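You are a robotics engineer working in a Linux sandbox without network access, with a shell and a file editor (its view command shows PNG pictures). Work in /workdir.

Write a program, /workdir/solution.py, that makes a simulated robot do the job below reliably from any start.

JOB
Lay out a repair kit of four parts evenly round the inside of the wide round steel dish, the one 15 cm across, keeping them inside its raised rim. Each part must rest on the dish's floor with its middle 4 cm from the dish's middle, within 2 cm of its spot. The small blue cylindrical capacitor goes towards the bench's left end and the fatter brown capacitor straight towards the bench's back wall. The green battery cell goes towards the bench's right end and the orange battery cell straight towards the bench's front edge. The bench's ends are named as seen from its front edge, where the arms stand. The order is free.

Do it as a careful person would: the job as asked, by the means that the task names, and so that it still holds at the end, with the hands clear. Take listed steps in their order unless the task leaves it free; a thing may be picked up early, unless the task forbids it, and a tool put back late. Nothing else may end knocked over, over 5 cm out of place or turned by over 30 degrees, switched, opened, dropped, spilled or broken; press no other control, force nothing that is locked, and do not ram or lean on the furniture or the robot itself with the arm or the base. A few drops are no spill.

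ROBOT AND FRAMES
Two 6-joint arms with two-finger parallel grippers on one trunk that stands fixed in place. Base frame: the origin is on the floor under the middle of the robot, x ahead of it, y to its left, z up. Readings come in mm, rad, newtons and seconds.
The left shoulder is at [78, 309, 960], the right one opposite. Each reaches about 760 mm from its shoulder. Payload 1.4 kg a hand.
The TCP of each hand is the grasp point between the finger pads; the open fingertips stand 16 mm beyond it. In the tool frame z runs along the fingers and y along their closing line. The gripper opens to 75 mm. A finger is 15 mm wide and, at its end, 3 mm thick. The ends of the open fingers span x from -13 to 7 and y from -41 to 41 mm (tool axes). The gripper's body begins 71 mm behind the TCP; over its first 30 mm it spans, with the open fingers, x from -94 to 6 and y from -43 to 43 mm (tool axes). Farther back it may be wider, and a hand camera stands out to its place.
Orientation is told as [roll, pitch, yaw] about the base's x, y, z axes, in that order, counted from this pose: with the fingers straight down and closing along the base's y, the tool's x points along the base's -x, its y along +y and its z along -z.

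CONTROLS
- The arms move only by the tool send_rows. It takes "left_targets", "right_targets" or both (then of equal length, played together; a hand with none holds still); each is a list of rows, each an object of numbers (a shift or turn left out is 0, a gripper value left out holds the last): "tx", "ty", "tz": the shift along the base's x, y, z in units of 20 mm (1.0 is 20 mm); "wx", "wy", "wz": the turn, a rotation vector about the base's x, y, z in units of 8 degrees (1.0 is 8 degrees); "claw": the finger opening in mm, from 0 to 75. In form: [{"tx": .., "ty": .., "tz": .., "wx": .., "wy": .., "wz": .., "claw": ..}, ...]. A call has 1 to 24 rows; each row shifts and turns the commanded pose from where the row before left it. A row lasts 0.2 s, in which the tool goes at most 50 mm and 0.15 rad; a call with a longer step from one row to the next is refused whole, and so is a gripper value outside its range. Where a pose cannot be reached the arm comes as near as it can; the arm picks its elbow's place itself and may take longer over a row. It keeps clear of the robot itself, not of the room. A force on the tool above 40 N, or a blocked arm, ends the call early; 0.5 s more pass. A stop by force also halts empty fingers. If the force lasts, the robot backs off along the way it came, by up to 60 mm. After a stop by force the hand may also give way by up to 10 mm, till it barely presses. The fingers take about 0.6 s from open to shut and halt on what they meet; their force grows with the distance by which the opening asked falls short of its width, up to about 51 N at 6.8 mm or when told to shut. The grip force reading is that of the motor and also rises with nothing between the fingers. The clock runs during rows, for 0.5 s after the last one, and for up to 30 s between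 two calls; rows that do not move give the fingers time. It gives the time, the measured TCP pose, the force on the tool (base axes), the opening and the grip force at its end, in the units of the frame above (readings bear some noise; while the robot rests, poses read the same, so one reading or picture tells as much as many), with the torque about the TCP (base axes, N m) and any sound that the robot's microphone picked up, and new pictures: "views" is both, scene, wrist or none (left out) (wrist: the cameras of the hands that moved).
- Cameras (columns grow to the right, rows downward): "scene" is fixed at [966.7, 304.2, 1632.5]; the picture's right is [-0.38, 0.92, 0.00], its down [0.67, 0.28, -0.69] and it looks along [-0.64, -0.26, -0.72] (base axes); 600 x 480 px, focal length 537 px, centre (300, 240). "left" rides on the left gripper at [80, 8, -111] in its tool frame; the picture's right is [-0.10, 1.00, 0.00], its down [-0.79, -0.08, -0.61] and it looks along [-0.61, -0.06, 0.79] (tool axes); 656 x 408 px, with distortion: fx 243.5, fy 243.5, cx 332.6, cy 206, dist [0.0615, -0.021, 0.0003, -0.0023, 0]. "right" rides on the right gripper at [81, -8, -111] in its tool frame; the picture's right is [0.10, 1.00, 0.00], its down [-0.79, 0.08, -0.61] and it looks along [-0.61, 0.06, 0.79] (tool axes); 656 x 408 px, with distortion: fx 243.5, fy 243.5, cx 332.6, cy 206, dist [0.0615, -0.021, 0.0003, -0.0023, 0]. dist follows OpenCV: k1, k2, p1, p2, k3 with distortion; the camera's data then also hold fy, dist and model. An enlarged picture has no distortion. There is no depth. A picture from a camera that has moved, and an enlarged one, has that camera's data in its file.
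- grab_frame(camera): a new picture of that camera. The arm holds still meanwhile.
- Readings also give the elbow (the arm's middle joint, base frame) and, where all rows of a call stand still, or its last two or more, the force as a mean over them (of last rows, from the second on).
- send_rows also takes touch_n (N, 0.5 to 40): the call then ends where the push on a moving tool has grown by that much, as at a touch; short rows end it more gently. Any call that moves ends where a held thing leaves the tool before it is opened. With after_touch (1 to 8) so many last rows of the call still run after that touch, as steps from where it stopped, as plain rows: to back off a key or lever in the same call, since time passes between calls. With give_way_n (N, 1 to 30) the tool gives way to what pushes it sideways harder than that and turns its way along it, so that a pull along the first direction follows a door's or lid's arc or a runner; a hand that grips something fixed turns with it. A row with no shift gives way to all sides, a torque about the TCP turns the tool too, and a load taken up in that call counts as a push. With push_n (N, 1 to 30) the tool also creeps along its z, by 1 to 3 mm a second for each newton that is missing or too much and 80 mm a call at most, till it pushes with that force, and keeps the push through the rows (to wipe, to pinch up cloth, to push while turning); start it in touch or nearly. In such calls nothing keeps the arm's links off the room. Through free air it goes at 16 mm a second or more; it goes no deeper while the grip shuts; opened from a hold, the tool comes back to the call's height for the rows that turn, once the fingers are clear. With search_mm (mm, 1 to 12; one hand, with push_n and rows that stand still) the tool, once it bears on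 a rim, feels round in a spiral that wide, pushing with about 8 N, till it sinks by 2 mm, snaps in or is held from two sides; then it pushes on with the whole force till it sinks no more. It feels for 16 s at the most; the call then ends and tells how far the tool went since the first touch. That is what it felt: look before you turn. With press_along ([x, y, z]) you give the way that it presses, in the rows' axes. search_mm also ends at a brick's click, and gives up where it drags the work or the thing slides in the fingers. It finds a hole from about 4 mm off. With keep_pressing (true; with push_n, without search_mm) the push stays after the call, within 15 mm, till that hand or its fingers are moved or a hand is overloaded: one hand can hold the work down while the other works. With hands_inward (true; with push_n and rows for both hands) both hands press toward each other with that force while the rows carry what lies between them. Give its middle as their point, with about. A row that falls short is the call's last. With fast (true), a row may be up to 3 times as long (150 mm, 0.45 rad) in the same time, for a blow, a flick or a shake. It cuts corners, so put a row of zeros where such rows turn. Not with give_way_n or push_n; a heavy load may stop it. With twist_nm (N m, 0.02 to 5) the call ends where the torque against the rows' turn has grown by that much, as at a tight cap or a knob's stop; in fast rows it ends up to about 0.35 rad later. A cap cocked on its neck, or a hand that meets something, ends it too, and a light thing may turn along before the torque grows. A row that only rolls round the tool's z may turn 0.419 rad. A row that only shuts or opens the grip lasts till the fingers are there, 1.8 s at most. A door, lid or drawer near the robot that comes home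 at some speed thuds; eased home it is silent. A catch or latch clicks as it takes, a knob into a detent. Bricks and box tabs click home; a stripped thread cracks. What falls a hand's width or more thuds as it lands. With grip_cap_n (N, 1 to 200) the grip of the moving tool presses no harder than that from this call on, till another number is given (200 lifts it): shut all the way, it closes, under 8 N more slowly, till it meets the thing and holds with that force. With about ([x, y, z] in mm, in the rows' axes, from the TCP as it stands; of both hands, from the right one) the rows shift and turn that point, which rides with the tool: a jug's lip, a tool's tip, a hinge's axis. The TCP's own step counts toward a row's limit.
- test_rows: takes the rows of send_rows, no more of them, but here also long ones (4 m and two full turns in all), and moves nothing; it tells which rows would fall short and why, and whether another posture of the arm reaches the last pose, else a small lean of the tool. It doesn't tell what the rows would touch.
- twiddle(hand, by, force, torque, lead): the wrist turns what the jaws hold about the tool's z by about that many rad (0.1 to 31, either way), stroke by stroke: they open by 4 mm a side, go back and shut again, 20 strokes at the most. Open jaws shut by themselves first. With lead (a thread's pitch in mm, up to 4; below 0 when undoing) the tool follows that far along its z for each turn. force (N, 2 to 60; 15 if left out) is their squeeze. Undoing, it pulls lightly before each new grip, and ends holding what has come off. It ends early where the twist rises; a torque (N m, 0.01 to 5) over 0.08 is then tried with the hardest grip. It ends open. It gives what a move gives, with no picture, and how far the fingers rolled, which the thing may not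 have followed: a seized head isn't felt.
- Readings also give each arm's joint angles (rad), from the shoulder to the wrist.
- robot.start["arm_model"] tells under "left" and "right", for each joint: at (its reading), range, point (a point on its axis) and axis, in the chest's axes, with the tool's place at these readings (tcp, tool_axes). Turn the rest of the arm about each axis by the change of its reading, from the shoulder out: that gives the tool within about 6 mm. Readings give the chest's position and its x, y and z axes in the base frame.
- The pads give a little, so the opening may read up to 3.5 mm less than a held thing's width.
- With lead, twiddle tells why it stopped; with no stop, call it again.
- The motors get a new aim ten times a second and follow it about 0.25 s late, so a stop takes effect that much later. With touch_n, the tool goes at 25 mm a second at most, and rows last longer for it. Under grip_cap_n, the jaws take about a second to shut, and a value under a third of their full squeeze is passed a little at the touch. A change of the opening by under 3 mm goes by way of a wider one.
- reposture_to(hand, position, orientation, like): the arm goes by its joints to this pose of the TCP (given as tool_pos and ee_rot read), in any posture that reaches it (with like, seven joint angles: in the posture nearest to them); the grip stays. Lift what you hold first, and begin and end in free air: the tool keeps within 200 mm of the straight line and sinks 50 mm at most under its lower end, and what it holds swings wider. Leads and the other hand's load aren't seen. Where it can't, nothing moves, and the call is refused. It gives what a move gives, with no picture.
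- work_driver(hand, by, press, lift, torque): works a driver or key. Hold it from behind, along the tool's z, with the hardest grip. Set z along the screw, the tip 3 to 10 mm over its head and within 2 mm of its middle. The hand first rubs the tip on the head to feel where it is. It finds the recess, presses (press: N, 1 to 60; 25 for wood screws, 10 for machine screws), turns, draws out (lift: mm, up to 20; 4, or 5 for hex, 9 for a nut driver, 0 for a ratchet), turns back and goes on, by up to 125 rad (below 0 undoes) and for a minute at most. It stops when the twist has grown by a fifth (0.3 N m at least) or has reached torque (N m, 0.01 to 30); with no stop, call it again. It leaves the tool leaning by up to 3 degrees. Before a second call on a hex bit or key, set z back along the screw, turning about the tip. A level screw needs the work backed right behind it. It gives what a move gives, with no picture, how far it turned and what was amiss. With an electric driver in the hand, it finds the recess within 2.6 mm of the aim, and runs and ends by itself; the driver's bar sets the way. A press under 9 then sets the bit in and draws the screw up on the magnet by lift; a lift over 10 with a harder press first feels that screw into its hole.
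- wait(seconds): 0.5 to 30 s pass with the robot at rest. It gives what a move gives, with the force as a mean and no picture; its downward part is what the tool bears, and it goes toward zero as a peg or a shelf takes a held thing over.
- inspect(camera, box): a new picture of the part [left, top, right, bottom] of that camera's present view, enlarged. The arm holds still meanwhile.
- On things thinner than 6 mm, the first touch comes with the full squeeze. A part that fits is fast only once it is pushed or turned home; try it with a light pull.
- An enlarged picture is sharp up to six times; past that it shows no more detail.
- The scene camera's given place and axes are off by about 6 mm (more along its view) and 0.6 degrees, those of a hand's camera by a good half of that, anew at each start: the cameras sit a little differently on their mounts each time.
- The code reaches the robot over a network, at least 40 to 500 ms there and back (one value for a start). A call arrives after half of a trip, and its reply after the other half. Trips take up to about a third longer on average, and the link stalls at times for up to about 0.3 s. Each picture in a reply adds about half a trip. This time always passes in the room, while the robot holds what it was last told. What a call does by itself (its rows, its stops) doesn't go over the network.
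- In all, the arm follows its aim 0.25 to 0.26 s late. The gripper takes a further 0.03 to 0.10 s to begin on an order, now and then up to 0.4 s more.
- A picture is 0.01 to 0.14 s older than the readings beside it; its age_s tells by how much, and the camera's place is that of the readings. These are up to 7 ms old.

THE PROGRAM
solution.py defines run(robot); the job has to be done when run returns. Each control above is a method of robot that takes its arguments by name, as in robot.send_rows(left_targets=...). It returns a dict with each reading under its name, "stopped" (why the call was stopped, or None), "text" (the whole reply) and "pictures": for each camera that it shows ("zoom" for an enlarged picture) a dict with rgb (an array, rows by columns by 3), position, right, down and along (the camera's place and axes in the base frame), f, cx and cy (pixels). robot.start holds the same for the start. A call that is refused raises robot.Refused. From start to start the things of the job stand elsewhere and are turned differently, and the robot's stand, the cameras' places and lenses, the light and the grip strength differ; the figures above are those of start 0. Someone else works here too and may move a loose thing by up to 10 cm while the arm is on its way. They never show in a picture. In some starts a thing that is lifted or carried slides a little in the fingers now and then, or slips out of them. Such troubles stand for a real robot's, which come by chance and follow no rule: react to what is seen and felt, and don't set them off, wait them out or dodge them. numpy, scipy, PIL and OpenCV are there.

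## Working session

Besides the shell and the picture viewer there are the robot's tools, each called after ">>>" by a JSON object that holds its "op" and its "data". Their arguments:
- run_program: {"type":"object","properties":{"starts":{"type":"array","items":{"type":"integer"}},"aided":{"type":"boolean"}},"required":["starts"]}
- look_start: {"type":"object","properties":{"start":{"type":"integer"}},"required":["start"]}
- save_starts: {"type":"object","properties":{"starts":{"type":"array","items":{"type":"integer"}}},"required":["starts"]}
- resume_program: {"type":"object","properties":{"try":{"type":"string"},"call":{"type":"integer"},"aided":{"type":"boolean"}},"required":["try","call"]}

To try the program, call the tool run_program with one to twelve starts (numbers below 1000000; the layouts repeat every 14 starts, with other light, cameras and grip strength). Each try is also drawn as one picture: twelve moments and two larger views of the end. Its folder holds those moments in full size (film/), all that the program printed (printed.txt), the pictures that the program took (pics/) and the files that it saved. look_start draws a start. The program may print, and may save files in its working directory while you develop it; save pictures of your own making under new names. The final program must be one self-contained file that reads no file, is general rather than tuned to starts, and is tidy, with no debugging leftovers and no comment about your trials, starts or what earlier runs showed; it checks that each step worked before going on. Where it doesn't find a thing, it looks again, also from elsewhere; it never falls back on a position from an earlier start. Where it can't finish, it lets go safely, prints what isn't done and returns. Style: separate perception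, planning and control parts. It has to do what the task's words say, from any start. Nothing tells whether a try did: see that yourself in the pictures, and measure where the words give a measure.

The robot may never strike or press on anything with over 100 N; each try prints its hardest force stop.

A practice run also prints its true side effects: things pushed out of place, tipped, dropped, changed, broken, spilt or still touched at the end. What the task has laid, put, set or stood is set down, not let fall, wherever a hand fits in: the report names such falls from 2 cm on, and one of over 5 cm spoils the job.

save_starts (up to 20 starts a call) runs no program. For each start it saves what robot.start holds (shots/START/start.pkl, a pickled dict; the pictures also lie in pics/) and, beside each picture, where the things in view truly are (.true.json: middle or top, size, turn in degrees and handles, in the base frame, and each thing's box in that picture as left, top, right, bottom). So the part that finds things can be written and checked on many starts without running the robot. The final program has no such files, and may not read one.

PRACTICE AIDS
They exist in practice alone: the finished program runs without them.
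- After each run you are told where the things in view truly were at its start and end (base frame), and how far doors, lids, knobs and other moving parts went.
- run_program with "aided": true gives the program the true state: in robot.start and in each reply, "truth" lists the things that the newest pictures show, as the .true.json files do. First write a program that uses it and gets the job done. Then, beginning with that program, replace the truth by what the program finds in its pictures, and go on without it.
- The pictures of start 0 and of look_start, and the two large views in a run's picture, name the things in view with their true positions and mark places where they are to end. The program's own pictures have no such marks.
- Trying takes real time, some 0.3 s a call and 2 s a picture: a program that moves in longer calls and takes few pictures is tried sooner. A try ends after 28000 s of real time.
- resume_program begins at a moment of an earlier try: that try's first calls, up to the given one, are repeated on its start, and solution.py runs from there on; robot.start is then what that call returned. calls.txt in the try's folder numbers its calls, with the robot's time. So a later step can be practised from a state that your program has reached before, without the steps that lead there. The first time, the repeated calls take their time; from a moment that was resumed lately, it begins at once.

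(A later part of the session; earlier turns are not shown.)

```bash
cd /workdir && wc -l src/*.py && cat src/a_head.py src/b_view.py
```

```text
   94 src/a_head.py
  117 src/b_view.py
   84 src/c_dish.py
  219 src/d_part.py
  246 src/e_plan.py
  303 src/f_control.py
  360 src/g_job.py
 1423 total
"""Lays out a repair kit of four parts round the inside of the wide steel dish.

The scene camera gives a first survey. Each part is then picked up and set down
under the eye of the hand's own camera, and heights are found by a light touch.
Lengths are in mm, angles in rad unless a name says degrees.
"""
import copy
from collections import Counter
from dataclasses import dataclass, replace

import cv2
import numpy as np
from scipy.ndimage import map_coordinates
from scipy.optimize import least_squares
from scipy.spatial.transform import Rotation

UP = np.array([0.0, 0.0, 1.0])
FINGERS_DOWN = np.diag([-1.0, 1.0, -1.0])

# The bench top's likely height, how far off that may be, and the stretch of it that is searched.
BENCH_Z, BENCH_Z_SPREAD = 850.0, 40.0
WORK_X, WORK_Y = (280.0, 760.0), (-600.0, 600.0)

# The dish, told from the middle of its rim.
RIM_RADIUS, RIM_INNER_RADIUS, RIM_HEIGHT = 75.0, 70.0, 42.0
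FLOOR_RADIUS, FLOOR_DEPTH = 62.5, 28.0
SPOT_RADIUS = 40.0

# A finger in the tool frame: its tip's corner on the camera's side and, by height
# above the tip, how thick it is and where its back edge lies.
TIP = np.array([7.0, 0.0, 16.0])
FINGER_HEIGHT = np.array([0.0, 18.0, 27.0, 55.0, 78.0])
FINGER_THICKNESS = np.array([2.0, 5.5, 7.2, 17.5, 25.0])
FINGER_BACK = np.array([-7.0, -25.0, -32.0, -55.0, -92.0])
TIP_UNSEEN = 2.0    # so much of a finger's reach doesn't show in a picture


@dataclass(frozen=True)
class Kind:
    """A part of the kit: a coloured cylinder with a tail of wire leads or a white band."""
    name: str
    hues: tuple      # degrees, in the opponent colour plane
    radius: float
    sleeve: float    # length of the coloured cylinder
    tail: float      # length of what sticks out beyond it
    leads: bool
    spot: float      # heading of its spot from the dish's middle


KIT = (
    Kind("blue capacitor", (-153, -122), 6.25, 25.0, 18.0, True, np.pi / 2),
    Kind("brown capacitor", (6, 27), 7.75, 31.0, 18.0, True, 0.0),
    Kind("green cell", (126, 158), 7.1, 42.0, 8.0, False, -np.pi / 2),
    Kind("orange cell", (26, 70), 7.1, 42.0, 8.0, False, np.pi),
)


def turn(vector):
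    """The rotation matrix (or stack of them) of a rotation vector."""
    return Rotation.from_rotvec(vector).as_matrix()


def turn_between(start, end):
    """The rotation vector that takes one orientation to another."""
    return Rotation.from_matrix(end @ start.T).as_rotvec()


def unit(vector):
    return vector / np.maximum(np.linalg.norm(vector, axis=-1, keepdims=True), 1e-9)


def heading(angle):
    """The level unit vector at this angle from the base's x."""
    angle = np.asarray(angle, float)
    return np.stack([np.cos(angle), np.sin(angle), np.zeros_like(angle)], -1)


def wrap(angle):
    return (angle + np.pi) % (2 * np.pi) - np.pi


def grid(*axes):
    """All combinations of the given values, one to a row."""
    return np.stack(np.meshgrid(*axes, indexing="ij"), -1).reshape(-1, len(axes))


def finger_edges(opening, heights):
    """Tool-frame points up the fingers' outer edges, as [finger, front or back edge, height, xyz]."""
    heights = np.asarray(heights, float)
    outer = opening / 2 + np.interp(heights, FINGER_HEIGHT, FINGER_THICKNESS)
    front, back = np.full_like(heights, TIP[0]), np.interp(heights, FINGER_HEIGHT, FINGER_BACK)
    return np.array([[np.stack([x, side * outer, TIP[2] - heights], -1) for x in (front, back)] for side in (-1, 1)])


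# ---------------------------------------------------------------------------
# Perception
# ---------------------------------------------------------------------------

class View:
    """A picture as an ideal pinhole camera placed in the base frame."""

    def __init__(self, picture):
        self.f = float(picture["f"])
        self.centre = np.array([picture["cx"], picture["cy"]], float) - 0.5
        self.rgb = np.ascontiguousarray(picture["rgb"])
        self.size = np.array(self.rgb.shape[1::-1])
        self.hidden = np.zeros(self.rgb.shape[:2], np.uint8)
        if picture.get("dist") is not None:
            ideal = np.array([[self.f, 0, self.centre[0]], [0, self.f, self.centre[1]], [0, 0, 1]])
            real = ideal.copy()
            real[1, 1] = picture.get("fy", self.f)
            source = cv2.initUndistortRectifyMap(real, np.array(picture["dist"], float), None, ideal,
                                                 self.size.tolist(), cv2.CV_32FC1)
            self.rgb = cv2.remap(self.rgb, *source, cv2.INTER_CUBIC, borderMode=cv2.BORDER_REPLICATE)
            self.hidden = cv2.remap(self.hidden, *source, cv2.INTER_NEAREST, borderValue=1)
        self.origin = np.array(picture["position"], float)
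        self.axes = np.array([picture["right"], picture["down"], picture["along"]], float)
        self.pivot = self.origin

    def turned(self, vector):
        """The same picture with the camera turned about its pivot, the TCP of its hand."""
        view, matrix = copy.copy(self), turn(vector)
        view.origin = self.pivot + matrix @ (self.origin - self.pivot)
        view.axes = self.axes @ matrix.T
        return view

    def depth(self, points):
        return (points - self.origin) @ self.axes[2]

    def project(self, points):
        local = (points - self.origin) @ self.axes.T
        return self.centre + self.f * local[..., :2] / np.maximum(local[..., 2:], 1.0)

    def rays(self, pixels):
        flat = (np.asarray(pixels, float) - self.centre) / self.f
        return flat @ self.axes[:2] + self.axes[2]

    def on_plane(self, pixels, z):
        """Where the pixels' rays meet the level plane at this height."""
        rays = self.rays(pixels)
        return self.origin + rays * (z - self.origin[2]) / np.minimum(rays[..., 2:], -1e-3)

    def index(self, pixels):
        """Row and column of the nearest pixels, held inside the picture."""
        whole = np.clip(np.rint(pixels), 0, self.size - 1).astype(int)
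        return whole[..., 1], whole[..., 0]

    def shows(self, pixels, margin=2):
        inside = np.all((pixels >= margin) & (pixels < self.size - margin), -1)
        return inside & (self.hidden[self.index(pixels)] == 0)

    def hide(self, points, margin=3):
        """Marks what the convex body with these corners covers as not to be trusted."""
        hull = cv2.convexHull(np.clip(self.project(points), -9000, 9000).astype(np.int32))
        cv2.fillConvexPoly(self.hidden, hull, 1)
        cv2.polylines(self.hidden, [hull], True, 1, 2 * margin)

    def detail(self, fine=0.7, coarse=2.5):
        """Brightness without its slow changes, so that sharp edges count and soft highlights don't."""
        grey = np.log(cv2.cvtColor(self.rgb, cv2.COLOR_RGB2GRAY).astype(np.float32) + 50.0)
        return cv2.GaussianBlur(grey, (0, 0), fine) - cv2.GaussianBlur(grey, (0, 0), coarse)


def stands_still(earlier, later):
    """Whether two pictures of one camera show things in the same places."""
    return np.mean(np.abs(earlier.detail(1.2, 4.0) - later.detail(1.2, 4.0)) > 0.08) < 0.02


def sample(image, pixels):
    return map_coordinates(image, [pixels[..., 1], pixels[..., 0]], order=1, mode="nearest")


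EDGE_BINS = 8


def edge_responses(view, tolerance):
    """For each direction, how strongly a clean edge of it runs within tolerance of each pixel."""
    grey = view.detail()
    gx, gy = cv2.Sobel(grey, -1, 1, 0) / 8, cv2.Sobel(grey, -1, 0, 1) / 8
    strength, angle = np.tanh(np.hypot(gx, gy) / 0.025), np.arctan2(gy, gx)
    disc = cv2.getStructuringElement(cv2.MORPH_ELLIPSE, (2 * tolerance + 1,) * 2)
    maps = np.array([cv2.dilate(strength * np.cos(angle - k * np.pi / EDGE_BINS) ** 8, disc)
                     for k in range(EDGE_BINS)], np.float32)
    maps -= 0.7 * np.roll(maps, EDGE_BINS // 2, 0)
    maps[:, view.hidden > 0] = 0.25
    maps[:, [0, -1], :] = maps[:, :, [0, -1]] = 0.25
    return maps


def edge_strength(view, responses, pixels, along):
    """How strongly an edge runs through these pixels in these directions."""
    bins = np.rint(np.arctan2(along[..., 0], -along[..., 1]) * EDGE_BINS / np.pi).astype(int)
    return responses[(bins % EDGE_BINS, *view.index(pixels))]


def best_poses(rate, poses, count):
    """So many of the poses that rate highest, the best first."""
    scores = np.concatenate([rate(batch) for batch in np.array_split(poses, len(poses) // 3000 + 1)])
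    return poses[np.argsort(-scores)[:count]]


def narrow_down(rate, poses, pitch, lowest=-np.inf, highest=np.inf):
    """Tries poses ever nearer to the best ones from a grid of this pitch; returns the best few."""
    random = np.random.default_rng(0)
    for width, keep in ((0.5, 80), (0.4, 50), (0.3, 30), (0.2, 20), (0.15, 12)):
        trials = np.repeat(poses, 800 * len(pitch) // len(poses), 0)
        trials = np.clip(trials + width * pitch * random.normal(size=trials.shape), lowest, highest)
        poses = best_poses(rate, np.vstack([poses, trials]), keep)
    return poses
```

```bash
cd /workdir && cat src/c_dish.py src/d_part.py
```

```text
@dataclass
class DishFit:
    rim: np.ndarray      # the middle of the rim, once the camera is turned by tilt
    tilt: np.ndarray     # the turn of the camera that makes the dish level
    support: float       # the share of the visible outline that lies on an edge


def dish_outline(view, poses, count):
    """Pixels, directions and visibility of the rim (first) and of the ring round the floor.

    A pose is the rim's middle and the dish's apparent turn about x and y.
    """
    middles = poses[..., None, :3]
    axes = np.swapaxes(turn(np.concatenate([poses[..., 3:], 0 * poses[..., :1]], -1)), -1, -2)
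    spokes, normal = heading(np.linspace(0, 2 * np.pi, count, endpoint=False)) @ axes, axes[..., 2:, :]
    ring = middles + FLOOR_RADIUS * spokes - FLOOR_DEPTH * normal
    pixels = view.project(np.stack([middles + RIM_RADIUS * spokes, ring], -3))
    along = np.roll(pixels, -1, -2) - np.roll(pixels, 1, -2)
    sight = view.origin - ring
    through = ring + sight * FLOOR_DEPTH / np.maximum(np.sum(sight * normal, -1, keepdims=True), 1.0)
    open_to_view = np.linalg.norm(through - middles, axis=-1) < RIM_INNER_RADIUS - 2
    return pixels, along, np.stack([np.ones_like(open_to_view), open_to_view], -2)


def dish_scorer(view, tolerance):
    """A function that rates poses of the dish by the edges under its outline."""
    responses = edge_responses(view, tolerance)

    def rate(poses):
        pixels, along, visible = dish_outline(view, poses, 40)
        return (edge_strength(view, responses, pixels, along) * visible).sum((1, 2)) / visible.sum((1, 2))

    return rate


def refine_dish(view, pose, tilt_spread):
    """Pulls the dish's outline onto the nearest edges."""
    grey = view.detail()
    scale = view.f / np.linalg.norm(pose[:3] - view.origin)
    for reach in np.maximum(np.array([3.5, 2.5, 2.0, 1.5]) * scale, 2.5):
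        pixels, along, visible = dish_outline(view, pose, 120)
        outward = unit(along[..., ::-1] * [-1, 1])
        steps = np.arange(-reach, reach + 0.01, 0.25)
        profiles = sample(grey, pixels[..., None, :] + steps[:, None] * outward[..., None, :])
        slopes = np.gradient(profiles, 0.25, axis=-1)
        # The rim ends in a bright lip; the ring may be lighter or darker than the wall.
        slopes = np.stack([np.maximum(-slopes[0], 0.4 * slopes[0]), np.abs(slopes[1])])
        best = np.argmax(slopes * (1 - 0.5 * (steps / reach) ** 2), -1)
        edges = pixels + steps[best][..., None] * outward
        seen = visible & view.shows(pixels)
        clear = seen & (np.take_along_axis(slopes, best[..., None], -1)[..., 0] > 0.008)
        if seen[0].sum() < 50 or clear[0].sum() < 30:
            return None
        weights = clear * np.array([[1.0], [0.6]])

        def misses(values):
            return np.sum((dish_outline(view, values, 120)[0] - edges) * outward, -1)

        pose = least_squares(lambda values: np.r_[(misses(values) * weights).ravel(), values[3:] / tilt_spread],
                             pose, loss="soft_l1", f_scale=0.5, x_scale=[1, 1, 1, 0.01, 0.01], max_nfev=15).x
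    on_edge = clear & (np.abs(misses(pose)) < max(0.9, 0.7 * scale))
    support = (on_edge[0].sum() + 0.5 * on_edge[1].sum()) / (seen[0].sum() + 0.5 * seen[1].sum())
    tilt = -np.r_[pose[3:], 0.0]
    return DishFit(view.pivot + turn(tilt) @ (pose[:3] - view.pivot), tilt, support)


def find_dish(view, guess, spread, tilt_spread):
    """The best fit of the dish within spread (x, y, z) of the guess, or None."""
    scale = view.f / np.linalg.norm(guess - view.origin)
    step = max(5.0, 3.0 / scale)
    pitch = np.array([step, step, 1.6 * step, np.radians(4), np.radians(4)])
    limits = np.r_[spread, tilt_spread, tilt_spread]
    middle = np.r_[guess, 0.0, 0.0]
    poses = middle + grid(*[p * np.arange(-(half // p), half // p + 1) for p, half in zip(pitch, limits)])
    poses = poses[(view.depth(poses[:, :3]) > 40) & view.shows(view.project(poses[:, :3]), margin=-60)]
    if not len(poses):
        return None
    tolerance = int(np.clip(0.5 * step * scale, 2, 5))
    poses = best_poses(dish_scorer(view, tolerance), poses, 150)
    poses = narrow_down(dish_scorer(view, (tolerance + 1) // 2), poses, pitch, middle - limits, middle + limits)
    fits = [refine_dish(view, pose, max(tilt_spread, 1e-4)) for pose in poses[::4]]
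    return max(filter(None, fits), key=lambda fit: fit.support, default=None)


@dataclass
class Part:
    """Where a part lies."""
    kind: Kind
    centre: np.ndarray   # of the coloured cylinder
    axis: np.ndarray     # points to the tail
    tail_sure: bool = False
    match: float = 0.0   # how well the picture bore it out, up to 2
    rise: float = 0.0    # how much higher its size in the picture would put it

    @property
    def middle(self):
        """Its middle: that of its length, or with thin leads nearer that of its body."""
        share = 0.35 if self.kind.leads else 0.5
        return self.centre + self.axis * self.kind.tail * share * self.tail_sure

    def shifted(self, offset):
        return replace(self, centre=self.centre + offset)

    def lies_like(self, other, distance, angle):
        """Whether it is within this distance and angle of another sighting, whichever way round."""
        return np.linalg.norm(self.centre - other.centre) < distance and abs(self.axis @ other.axis) > np.cos(angle)

    def facing_like(self, other):
        """The part with its tail at the end where another sighting has it."""
        return replace(self, axis=self.axis * np.sign(self.axis @ other.axis), tail_sure=other.tail_sure)

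    def turn_from(self, axis):
        """The least turn about the vertical from this axis to its own."""
        return np.arctan(np.cross(axis, self.axis)[2] / (axis @ self.axis))

    def spine(self, count=9):
        """Points along its axis from end to end, and its radius at each."""
        kind = self.kind
        along = np.linspace(-kind.sleeve / 2, kind.sleeve / 2 + kind.tail, count)
        radii = np.where(kind.leads & (along > kind.sleeve / 2 + 2), 4.0, kind.radius)
        return self.centre + np.outer(along, self.axis), radii

    def distance(self, points):
        """How far points are from it; where its tail isn't known, both ends count as half of one."""
        kind = self.kind
        relative = points - self.centre - self.axis * kind.tail / 2 * self.tail_sure
        along = relative @ self.axis
        beyond = np.abs(along) - (kind.sleeve + kind.tail) / 2
        aside = np.sqrt(np.maximum(np.sum(relative ** 2, -1) - along ** 2, 0)) - kind.radius
        return np.hypot(np.maximum(beyond, 0), np.maximum(aside, 0)) + np.minimum(np.maximum(beyond, aside), 0)


def colour_match(view, kind):
    """From 0 to 1, how clearly each pixel has the part's hue once the picture's colour cast is taken out."""
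    smooth = cv2.GaussianBlur(view.rgb.astype(np.float32), (0, 0), 0.7)
    red, green, blue = np.moveaxis(np.log(smooth + 12.0), -1, 0)
    tinted = np.stack([red - (green + blue) / 2, 0.866 * (green - blue)], -1)
    chroma = tinted - np.median(tinted[::3, ::3].reshape(-1, 2), 0)
    hue = np.degrees(np.arctan2(chroma[..., 1], chroma[..., 0]))
    needed = np.interp(smooth.max(-1), [130, 220], [0.24, 0.11])    # glare pales a colour
    strength = np.minimum(np.linalg.norm(chroma, axis=-1) / needed, np.linalg.norm(tinted, axis=-1) / 0.11)
    low, high = kind.hues
    return np.interp(strength, [0.4, 1.0], [0, 1]) * np.interp(hue, [low - 4, low, high, high + 4], [0, 1, 1, 0])


def colour_blobs(view, kind, scale):
    """Pixel lists of the patches of the part's hue, joined across narrow print and across wide highlights."""
    mask = (colour_match(view, kind) > 0.99).astype(np.uint8)
    blobs = {}
    for share in (0.3, 0.65):
        gap = 2 * int(np.clip(share * kind.radius * scale, 1, 30)) + 1
        joined = cv2.morphologyEx(mask, cv2.MORPH_CLOSE, cv2.getStructuringElement(cv2.MORPH_ELLIPSE, (gap, gap)))
        _, labels, stats, _ = cv2.connectedComponentsWithStats(joined)
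        for label, (*box, area) in enumerate(stats):
            if label and area >= 8:
                blobs[tuple(box)] = np.argwhere(labels == label)[:, ::-1].astype(float)
    return list(blobs.values())


def on_bench(place):
    return WORK_X[0] < place[0] < WORK_X[1] and WORK_Y[0] < place[1] < WORK_Y[1]


def in_dish(place, rim):
    return np.linalg.norm((place - rim)[:2]) < RIM_INNER_RADIUS - 3


def lying_place(view, pixel, kind, rim):
    """Where the centre of a part seen at this pixel is, lying on the dish's floor or else on the bench."""
    place = view.on_plane(pixel, rim[2] - FLOOR_DEPTH + kind.radius)
    if in_dish(place, rim):
        return place
    return view.on_plane(pixel, rim[2] - RIM_HEIGHT + kind.radius)


def sightings(view, kind, rim, near, radius):
    """The places within radius of a point where a blob might be the part, the likeliest first."""
    edges = np.abs(view.detail()) > 0.06
    found = []
    for blob in colour_blobs(view, kind, view.f / max(view.depth(near), 80.0)):
        place = lying_place(view, blob.mean(0), kind, rim)
        distance = np.linalg.norm((place - near)[:2])
        if distance > radius or view.depth(place) < 40 or not on_bench(place):
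            continue
        fill = len(blob) / (2 * kind.radius * kind.sleeve * (view.f / view.depth(place)) ** 2)
        if 0.06 < fill < 2.8:
            around = view.project(place + 32 * heading(np.linspace(0, 2 * np.pi, 80)))
            found.append((abs(np.log(fill / 0.9)) + 6 * edges[view.index(around)].mean() + distance / radius, place))
    places = []
    for _, place in sorted(found, key=lambda entry: entry[0]):
        if all(np.linalg.norm(place - other) > 15 for other in places):
            places.append(place)
    return places


def part_pixels(view, centres, axes, spots):
    """Pixels of spots on parts. A spot is told along the axis, round it from the camera's side, and out from it."""
    sight = view.origin - centres
    facing = unit(sight - axes * np.sum(sight * axes, -1, keepdims=True))
    along, angle, out = spots.T
    local = np.stack([along, out * np.cos(angle), out * np.sin(angle)], -1)
    return view.project(centres[..., None, :] + local @ np.stack([axes, facing, np.cross(axes, facing)], -2))


def sleeve_scorer(view, kind, colour, band, tolerance):
    """A function that rates places of the sleeve by the edges round it and by its colour in it but not beside it.

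    A white band of this length lies at the end towards the camera, or below 0 at the far end.
    """
    responses, half, radius = edge_responses(view, tolerance), kind.sleeve / 2, kind.radius
    far, near, arc = min(-half, band - half), max(half, band + half), np.linspace(-1.2, 1.2, 8)
    sides = grid(np.linspace(far + 2, near - 2, 9), [-np.pi / 2, np.pi / 2], [radius])
    rings = np.vstack([grid(np.unique([far, -half, half, near]), arc, [radius]), grid([near], np.pi + arc, [radius])])
    outline = np.vstack([sides, rings, sides + [0.5, 0, 0], rings + [0, 0.1, 0]])
    inside = grid(np.linspace(-0.9, 0.9, 7) * half, [-1.0, -0.5, 0.5, 1.0], [radius])
    beside = np.vstack([sides + [0, 0, 2.0], grid([-half - 4], [-0.7, 0.0, 0.7], [radius]),
                        grid([half + 4], np.pi * (band <= 0) + np.array([-0.7, 0.0, 0.7]), [radius])])

    def rate(centres, axes):
        axes = axes * np.sign(np.sum((view.origin - centres) * axes, -1, keepdims=True))
        pixels, onward = np.split(part_pixels(view, centres, axes, outline), 2, -2)
        edges = edge_strength(view, responses, pixels, onward - pixels).mean(-1)
        within, without = (colour[view.index(part_pixels(view, centres, axes, spots))].mean(-1)
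                           for spots in (inside, beside))
        return edges, within - without

    return rate


def tail_evidence(view, kind, centre, axis):
    """How much the picture looks like leads or a white band beyond this end of the sleeve."""
    end = centre + axis * kind.sleeve / 2
    if kind.leads:
        spots = grid(np.linspace(7, 12, 6), [np.pi / 2], np.linspace(-6, 6, 61))
        return 8 * np.median(sample(view.detail(), part_pixels(view, end, axis, spots)).reshape(6, -1).max(1))
    spots = grid(np.linspace(2, 5, 4), np.linspace(-0.8, 0.8, 7), [kind.radius])
    return 2 * np.log(np.median(sample(view.rgb.min(-1).astype(float), part_pixels(view, end, axis, spots))) + 20)


def recognise_part(view, kind, near):
    """The part as an enlarged picture shows it, lying level near a point and at its height; or None."""
    colour, scale = colour_match(view, kind), view.f / view.depth(near)

    def placed(poses):
        """A pose is a level shift from the point, a heading, and a rise along the line of sight."""
        level = near + poses[..., :3] * [1, 1, 0]
        return level + (view.origin - level) * poses[..., 3:] / (view.origin - near)[2], heading(poses[..., 2])

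    def search(band):
        coarse, fine = (sleeve_scorer(view, kind, colour, band, max(int(mm * scale), 1)) for mm in (1.0, 0.45))
        pitch, limits = np.array([2.0, 2.0, np.pi / 24, 12.0]), np.array([30.0, 30.0, np.inf, 22.0])
        poses = pitch * grid(np.arange(-9, 10), np.arange(-9, 10), np.arange(24), [0])
        poses = best_poses(lambda trials: sum(coarse(*placed(trials))), poses, 100)
        poses = narrow_down(lambda trials: sum(fine(*placed(trials))), poses, pitch, -limits, limits)
        return *fine(*placed(poses[0])), np.r_[poses[0, :3], poses[:, 3].mean()]

    edges, tint, pose = max(map(search, [0.0] if kind.leads else [kind.tail, -kind.tail]),
                            key=lambda fit: fit[0] + fit[1])
    if edges < 0.42 or tint < 0.33 or edges + tint < 1.0:
        return None
    centre, axis = placed(pose)
    lead = tail_evidence(view, kind, centre, axis) - tail_evidence(view, kind, centre, -axis)
    return Part(kind, near + pose[:3] * [1, 1, 0], axis if lead > 0 else -axis, bool(abs(lead) > 0.5),
                float(edges + tint), float(pose[3]))


def bare_places(view, places, radius):
    """Those of the places round which the picture shows plain bench."""
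    pixels = view.project(places[:, None] + (np.linspace(0.1, 1, 16)[:, None, None] * radius
                                            * heading(np.linspace(0, 2 * np.pi, 60))).reshape(-1, 3))
    busy = (np.abs(view.detail()) > 0.06)[view.index(pixels)] | ~view.shows(pixels)
    return places[busy.mean(1) < 0.005]


def find_camera_shift(view, tcp, axes, opening):
    """How far the hand's camera sits from its given place (tool frame), by the fingers' outline.

    Also returns the share of the outline at which the finger stands out from what lies behind.
    """
    heights = np.linspace(1.5, 36, 24)
    sides = finger_edges(opening, heights)[:, 0]
    ends = finger_edges(opening - 1.2, np.zeros(6))[:, 0]
    points = np.concatenate([sides, ends], 1) - TIP_UNSEEN * UP
    outward = np.zeros_like(points)
    outward[:, :len(heights), 1] = [[-0.5], [0.5]]
    outward[:, len(heights):, 2] = 1.0
    grey = np.log(cv2.GaussianBlur(view.rgb.mean(-1, dtype=np.float32), (0, 0), 1.0) + 10.0)

    def contrast(shifts, gap):
        outside, inside = (
            grey[view.index(view.project(tcp + ((points + way * gap * outward).reshape(-1, 3) - shifts[:, None]) @ axes.T))]
            for way in (1, -1))
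        darker = np.tanh((outside - inside) / 0.25)
        return np.maximum(darker, -0.5 * darker)

    shift = np.zeros(3)
    for half, step, gap in ((10.0, 0.8, 1.5), (1.6, 0.2, 0.7)):
        steps = np.arange(-half, half + 0.01, step)
        trials = shift + grid(steps, steps, steps)
        shift = trials[np.argmax(contrast(trials, gap).mean(1))]
    return shift, float(np.mean(contrast(shift[None], 1.0) > 0.3))
```

```bash
cd /workdir && cat src/e_plan.py
```

```text
# ---------------------------------------------------------------------------
# Planning
# ---------------------------------------------------------------------------

APPROACH = 24.0          # how far above a grasp its straight approach begins
CARRY_OVER_RIM = 14.0    # the gap between a carried part and the rim's height
RELEASE_PLAY = 10.0      # how much wider than a part the fingers open to let it go
DETOUR_COST = 60.0       # of setting a part down on the way, for the other hand or a new grasp


class Reach:
    """How much room one arm has left at a pose, from its joints as robot.start tells them."""

    def __init__(self, start, side):
        model, chest = start["arm_model"][side], np.array(start["chest axes"])
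        points = start["chest position"] + np.array(model["point"] + [model["tcp"]]) @ chest
        self.foot, shoulder, _, elbow, pitch, yaw, roll, tcp = points
        yaw_axis = np.array(model["axis"][5]) @ chest
        wrist = yaw + yaw_axis * ((roll - yaw) @ yaw_axis)
        self.wrist = np.array(model["tool_axes"]) @ chest @ (wrist - tcp)
        plane = np.array([unit((wrist - self.foot) * [1, 1, 0]), UP])
        chain = (np.array([shoulder, elbow, pitch, wrist]) - self.foot) @ plane.T
        links = np.diff(chain, axis=0)
        self.shoulder, self.lengths = chain[0], np.linalg.norm(links, axis=1)
        self.zero = wrap(np.array(model["at"])[[1, 3, 4]] - np.diff(np.arctan2(*links.T), prepend=0.0))
        self.limits = np.array(model["range"])[[1, 3, 4, 6]]

    def margin(self, tcp, axes):
        """The mm left to the arm's full stretch, or the like to a joint's stop; below 0 it falls short."""
        wrist = tcp + axes @ self.wrist - self.foot
        outward = unit(wrist * [1, 1, 0])
        upper, fore, neck = self.lengths
        neck_angle = np.arctan2(np.sum(axes[..., 2] * outward, -1), axes[..., 2, 2]) % (2 * np.pi)
        out = np.sum(wrist * outward, -1) - neck * np.sin(neck_angle) - self.shoulder[0]
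        up = wrist[..., 2] - neck * np.cos(neck_angle) - self.shoulder[1]
        span = np.hypot(out, up)
        bend = np.arccos(np.clip((span ** 2 - upper ** 2 - fore ** 2) / (2 * upper * fore), -1, 1))
        upper_angle = np.arctan2(out, up) - np.arctan2(fore * np.sin(bend), upper + fore * np.cos(bend))
        inward = outward * np.cos(neck_angle)[..., None] - UP * np.sin(neck_angle)[..., None]
        roll = np.arctan2(np.sum(inward * axes[..., 1], -1), np.sum(inward * axes[..., 0], -1))
        joints = np.stack([upper_angle, bend, wrap(neck_angle - upper_angle - bend), roll], -1) + [*self.zero, 0.0]
        to_stop = np.minimum(joints - self.limits[:, 0], self.limits[:, 1] - joints).min(-1)
        return np.minimum(upper + fore - span, 200.0 * to_stop)

    def bearing(self, point):
        """The heading from a point to the arm's foot."""
        return np.arctan2(*(self.foot - point)[1::-1])


def hand_axes(bearing, roll, lean):
    """The hand with its camera's side at this bearing, leant towards that side and rolled about it."""
    bearing, roll, lean = (np.asarray(angle, float)[..., None] for angle in (bearing, roll, lean))
    return turn(bearing * UP) @ turn(roll * [1, 0, 0]) @ turn(lean * [0, 1, 0]) @ np.diag([1.0, -1.0, -1.0])


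def hand_outline(opening):
    """Tool-frame points on the fingers, the gripper's body and the camera's housing."""
    edges = finger_edges(opening, np.r_[0:40:4, 40:80:9])
    fingers = np.concatenate([edges, edges.mean(1, keepdims=True)], 1).reshape(-1, 3)
    return np.vstack([fingers, grid([6], [-55, -25, 25, 55], [-71]), grid([60, 100], [-25, 25], [-96])])


@dataclass
class Layout:
    """The middle of the dish's rim and the parts that were found."""
    rim: np.ndarray
    parts: dict

    def shifted(self, offset):
        return Layout(self.rim + offset, {kind: part.shifted(offset) for kind, part in self.parts.items()})

    def laid(self):
        """The parts that are in the dish."""
        return {kind: part for kind, part in self.parts.items() if in_dish(part.middle, self.rim)}

    def spot(self, kind, radius):
        """Where a part's middle is to lie, at this distance from the dish's middle."""
        return self.rim + np.multiply.outer(radius, heading(kind.spot)) - UP * (FLOOR_DEPTH - kind.radius)

    def miss(self, kind):
        """How far a part lies from its spot."""
        if kind not in self.parts:
            return np.inf
        return np.linalg.norm((self.parts[kind].middle - self.spot(kind, SPOT_RADIUS))[:2])

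    def dish_gap(self, points, inside):
        """The distance of points from the dish's wall, below 0 where they are in or beyond it."""
        out, up = np.linalg.norm((points - self.rim)[..., :2], axis=-1), points[..., 2] - self.rim[2]
        wall = np.interp(up, [-FLOOR_DEPTH, 0], [FLOOR_RADIUS, RIM_INNER_RADIUS])
        aside = np.where(inside & (out < RIM_RADIUS + 20), wall - out, out - RIM_RADIUS)
        return np.hypot(np.maximum(aside, 0), np.maximum(up, 0)) + np.minimum(np.maximum(aside, up), 0)

    def part_gap(self, points, kind):
        """The distance of points from the parts other than this kind."""
        gap = np.full(points.shape[:-1], np.inf)
        for other in self.parts.values():
            if other.kind is not kind:
                gap = np.minimum(gap, other.distance(points))
        return gap

    def with_spots_taken(self):
        """The layout with the parts that aren't in the dish yet imagined on their spots."""
        coming = {kind: Part(kind, self.spot(kind, SPOT_RADIUS), heading(kind.spot + np.pi / 2)) for kind in KIT}
        return Layout(self.rim, {**coming, **self.laid()})


@dataclass
class Pose:
    """A hand's pose at a part that lies on the bench or the dish's floor."""
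    tcp: np.ndarray
    axes: np.ndarray
    opening: float = 0.0
    held: Part = None       # the part in the tool frame
    cost: float = 0.0

    def above(self, height):
        """The TCP drawn back by this height in the fingers' plane."""
        way = unit(UP - self.axes[:, 1] * self.axes[2, 1])
        return self.tcp + way * height / way[2]

    def turned_to(self, axes):
        """The pose with this orientation that leaves the part's centre where it is."""
        return replace(self, tcp=self.tcp + (self.axes - axes) @ self.held.centre, axes=axes)

    def part(self):
        """The part as it lies at this pose."""
        return replace(self.held, centre=self.tcp + self.axes @ self.held.centre, axis=self.axes @ self.held.axis)

    def aimed_at(self, part):
        """The same grasp for the part as it has now been seen."""
        axes = turn(UP * part.turn_from(self.axes @ self.held.axis)) @ self.axes
        return replace(self, tcp=part.centre - axes @ self.held.centre, axes=axes)

    def gripped(self, along=0.0):
        """The part in the tool frame once the fingers have shut, if it lay this much farther along its axis."""
        return replace(self.held, centre=self.held.centre * [1, 0, 1] + along * self.held.axis)


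def shortage(value, least, enough):
    """A cost that grows from 0 where a margin is enough to 10 where it is least, and bars less than that."""
    return np.where(value < least, np.inf, 10 * (np.maximum(enough - value, 0) / (enough - least)) ** 2)


def pose_costs(hand, layout, kind, tcp, axes, opening, height, inside):
    """The cost of each pose for nearness to the arm's limits, up to this height over it, and to other things."""
    way = unit(UP - axes[..., 1] * axes[:, 2:, 1])
    margin = np.minimum(hand.margin(tcp, axes), hand.margin(tcp + way * height / way[:, 2:], axes))
    costs = shortage(margin, 4.0, 36.0)
    fit = np.isfinite(costs)
    points = tcp[fit, None] + hand_outline(opening) @ np.swapaxes(axes[fit], 1, 2)
    gap = np.minimum(layout.dish_gap(points, inside), layout.part_gap(points, kind))
    costs[fit] += 2 * shortage(gap.min(1), -3.5, 7.0)
    return costs


def plan_grasp(hand, layout, part, side, lean):
    """The best way to grasp a part at this lean, with the camera over its tail (side 1) or its head (-1).

    Where something is close by, the grasp may be off the part's middle, along it or with one finger nearer to it.
    """
    kind, along = part.kind, side * part.axis
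    forward, down = np.array([np.cos(lean), 0, -np.sin(lean)]), np.array([np.sin(lean), 0, np.cos(lean)])
    rolls, slides, asides = grid(np.radians(np.arange(-18, 19, 3)), [0, -1, 1], [0, -1, 1]).T
    axes = hand_axes(np.arctan2(along[1], along[0]), rolls, lean)
    slide = 4.0 + (0.0 if kind.leads else side * kind.tail / 2) + slides * (kind.sleeve / 2 - 8)
    options = []
    for play, penalty in ((17.0, 0.0), (13.0, 0.5), (9.0, 2.5)):
        # With the lower fingertip on the floor, this much of the shut fingers reaches past the part's axis.
        depth = (kind.radius - (kind.radius + 3) * np.abs(np.sin(rolls))) / np.cos(rolls)
        centre = TIP - np.outer(depth, down) - np.outer(slide, forward) + np.outer(asides, [0, play / 2 - 1, 0])
        tcp, opening = part.centre - np.einsum("nij,nj->ni", axes, centre), 2 * kind.radius + play
        costs = pose_costs(hand, layout, kind, tcp, axes, opening, APPROACH, in_dish(part.middle, layout.rim))
        costs += penalty + 2.0 * np.abs(slides) + 7.0 * np.abs(asides) + (rolls / np.radians(10)) ** 2
        best = np.argmin(costs)
        options.append(Pose(tcp[best], axes[best], opening,
                            replace(part, centre=centre[best], axis=side * forward), costs[best]))
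    return min(options, key=lambda pose: pose.cost)


def laying_poses(held, middles, bearings, rolls):
    """TCPs and orientations that bring the held part level onto these middles, or a fingertip to its floor."""
    forward = held.axis * np.sign(held.axis[0])
    axes = hand_axes(bearings, rolls, np.arctan2(-forward[2], forward[0]))
    tcp = middles - axes @ held.middle
    tips = tcp[:, 2:] + axes[:, 2] @ finger_edges(2 * held.kind.radius, [0.0]).reshape(-1, 3).T
    return tcp + np.outer(np.maximum(middles[..., 2] - held.kind.radius - tips.min(1), 0), UP), axes


def plan_placing(hand, layout, held, now=None):
    """The best way to lay the held part on its spot, if possible near the hand's orientation now."""
    kind = held.kind
    radii, skews, rolls = grid([SPOT_RADIUS, SPOT_RADIUS - 4, SPOT_RADIUS - 8],
                               np.radians(np.arange(0, 360, 10)), np.radians(np.arange(-24, 25, 4))).T
    tcp, axes = laying_poses(held, layout.spot(kind, radii), kind.spot + np.pi / 2 + skews, rolls)
    opening = 2 * kind.radius + RELEASE_PLAY
    costs = pose_costs(hand, layout, kind, tcp, axes, opening, FLOOR_DEPTH + CARRY_OVER_RIM, True)
    spine, thickness = held.spine()
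    spine = tcp[:, None] + spine @ np.swapaxes(axes, 1, 2)
    gap = np.minimum(layout.dish_gap(spine, True), layout.with_spots_taken().part_gap(spine, kind)) - thickness
    costs += shortage(gap.min(1), -6.0, 4.0) + (np.sin(skews) / 0.6) ** 2
    costs += (rolls / np.radians(10)) ** 2 + ((SPOT_RADIUS - radii) / 4) ** 2
    if now is not None:
        costs += (Rotation.from_matrix(axes @ now.T).magnitude() / 0.4) ** 2
    best = np.argmin(costs)
    return Pose(tcp[best], axes[best], opening, held, costs[best])


def plan_setting_aside(hand, helper, layout, held, places):
    """The best way to lay the held part on one of these bare places of the bench, if possible in the helper's reach."""
    kind = held.kind
    chosen, bearings = grid(np.arange(len(places)), np.radians(np.arange(0, 360, 15))).T
    middles = places[chosen.astype(int)] + UP * kind.radius
    tcp, axes = laying_poses(held, middles, bearings, 0 * bearings)
    opening = 2 * kind.radius + RELEASE_PLAY
    costs = pose_costs(hand, layout, kind, tcp, axes, opening, RIM_HEIGHT + CARRY_OVER_RIM, False)
    costs += shortage(np.minimum(layout.dish_gap(middles, False), layout.part_gap(middles, kind)), 35.0, 60.0)
    helped = np.maximum(*(helper.margin(middles, hand_axes(bearings + half, 0 * bearings, np.radians(30)))
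                          for half in (0.0, np.pi)))
    costs += np.maximum(60.0 - helped, 0) / 3
    best = np.argmin(costs)
    return Pose(tcp[best], axes[best], opening, held, costs[best])


@dataclass
class Transfer:
    """How one hand is to take a part."""
    side: int
    lean: float
    grasp: Pose
    direct: bool    # whether it can then lay the part on its spot
    cost: float


def plan_transfer(hand, layout, part):
    """The cheapest way for this hand to take a part, best so that it can lay it on its spot; or None."""
    options = []
    for side, degrees in grid([1, -1], [14, 20, 26, 32, 37]):
        lean = np.radians(degrees)
        grasp = plan_grasp(hand, layout, part, side, lean)
        if np.isfinite(grasp.cost):
            onward = min(plan_placing(hand, layout, grasp.gripped()).cost, DETOUR_COST)
            cost = grasp.cost + onward + ((degrees - 26) / 9) ** 2
            options.append(Transfer(side, lean, grasp, onward < DETOUR_COST, cost))
    return min(options, key=lambda option: option.cost, default=None)
```

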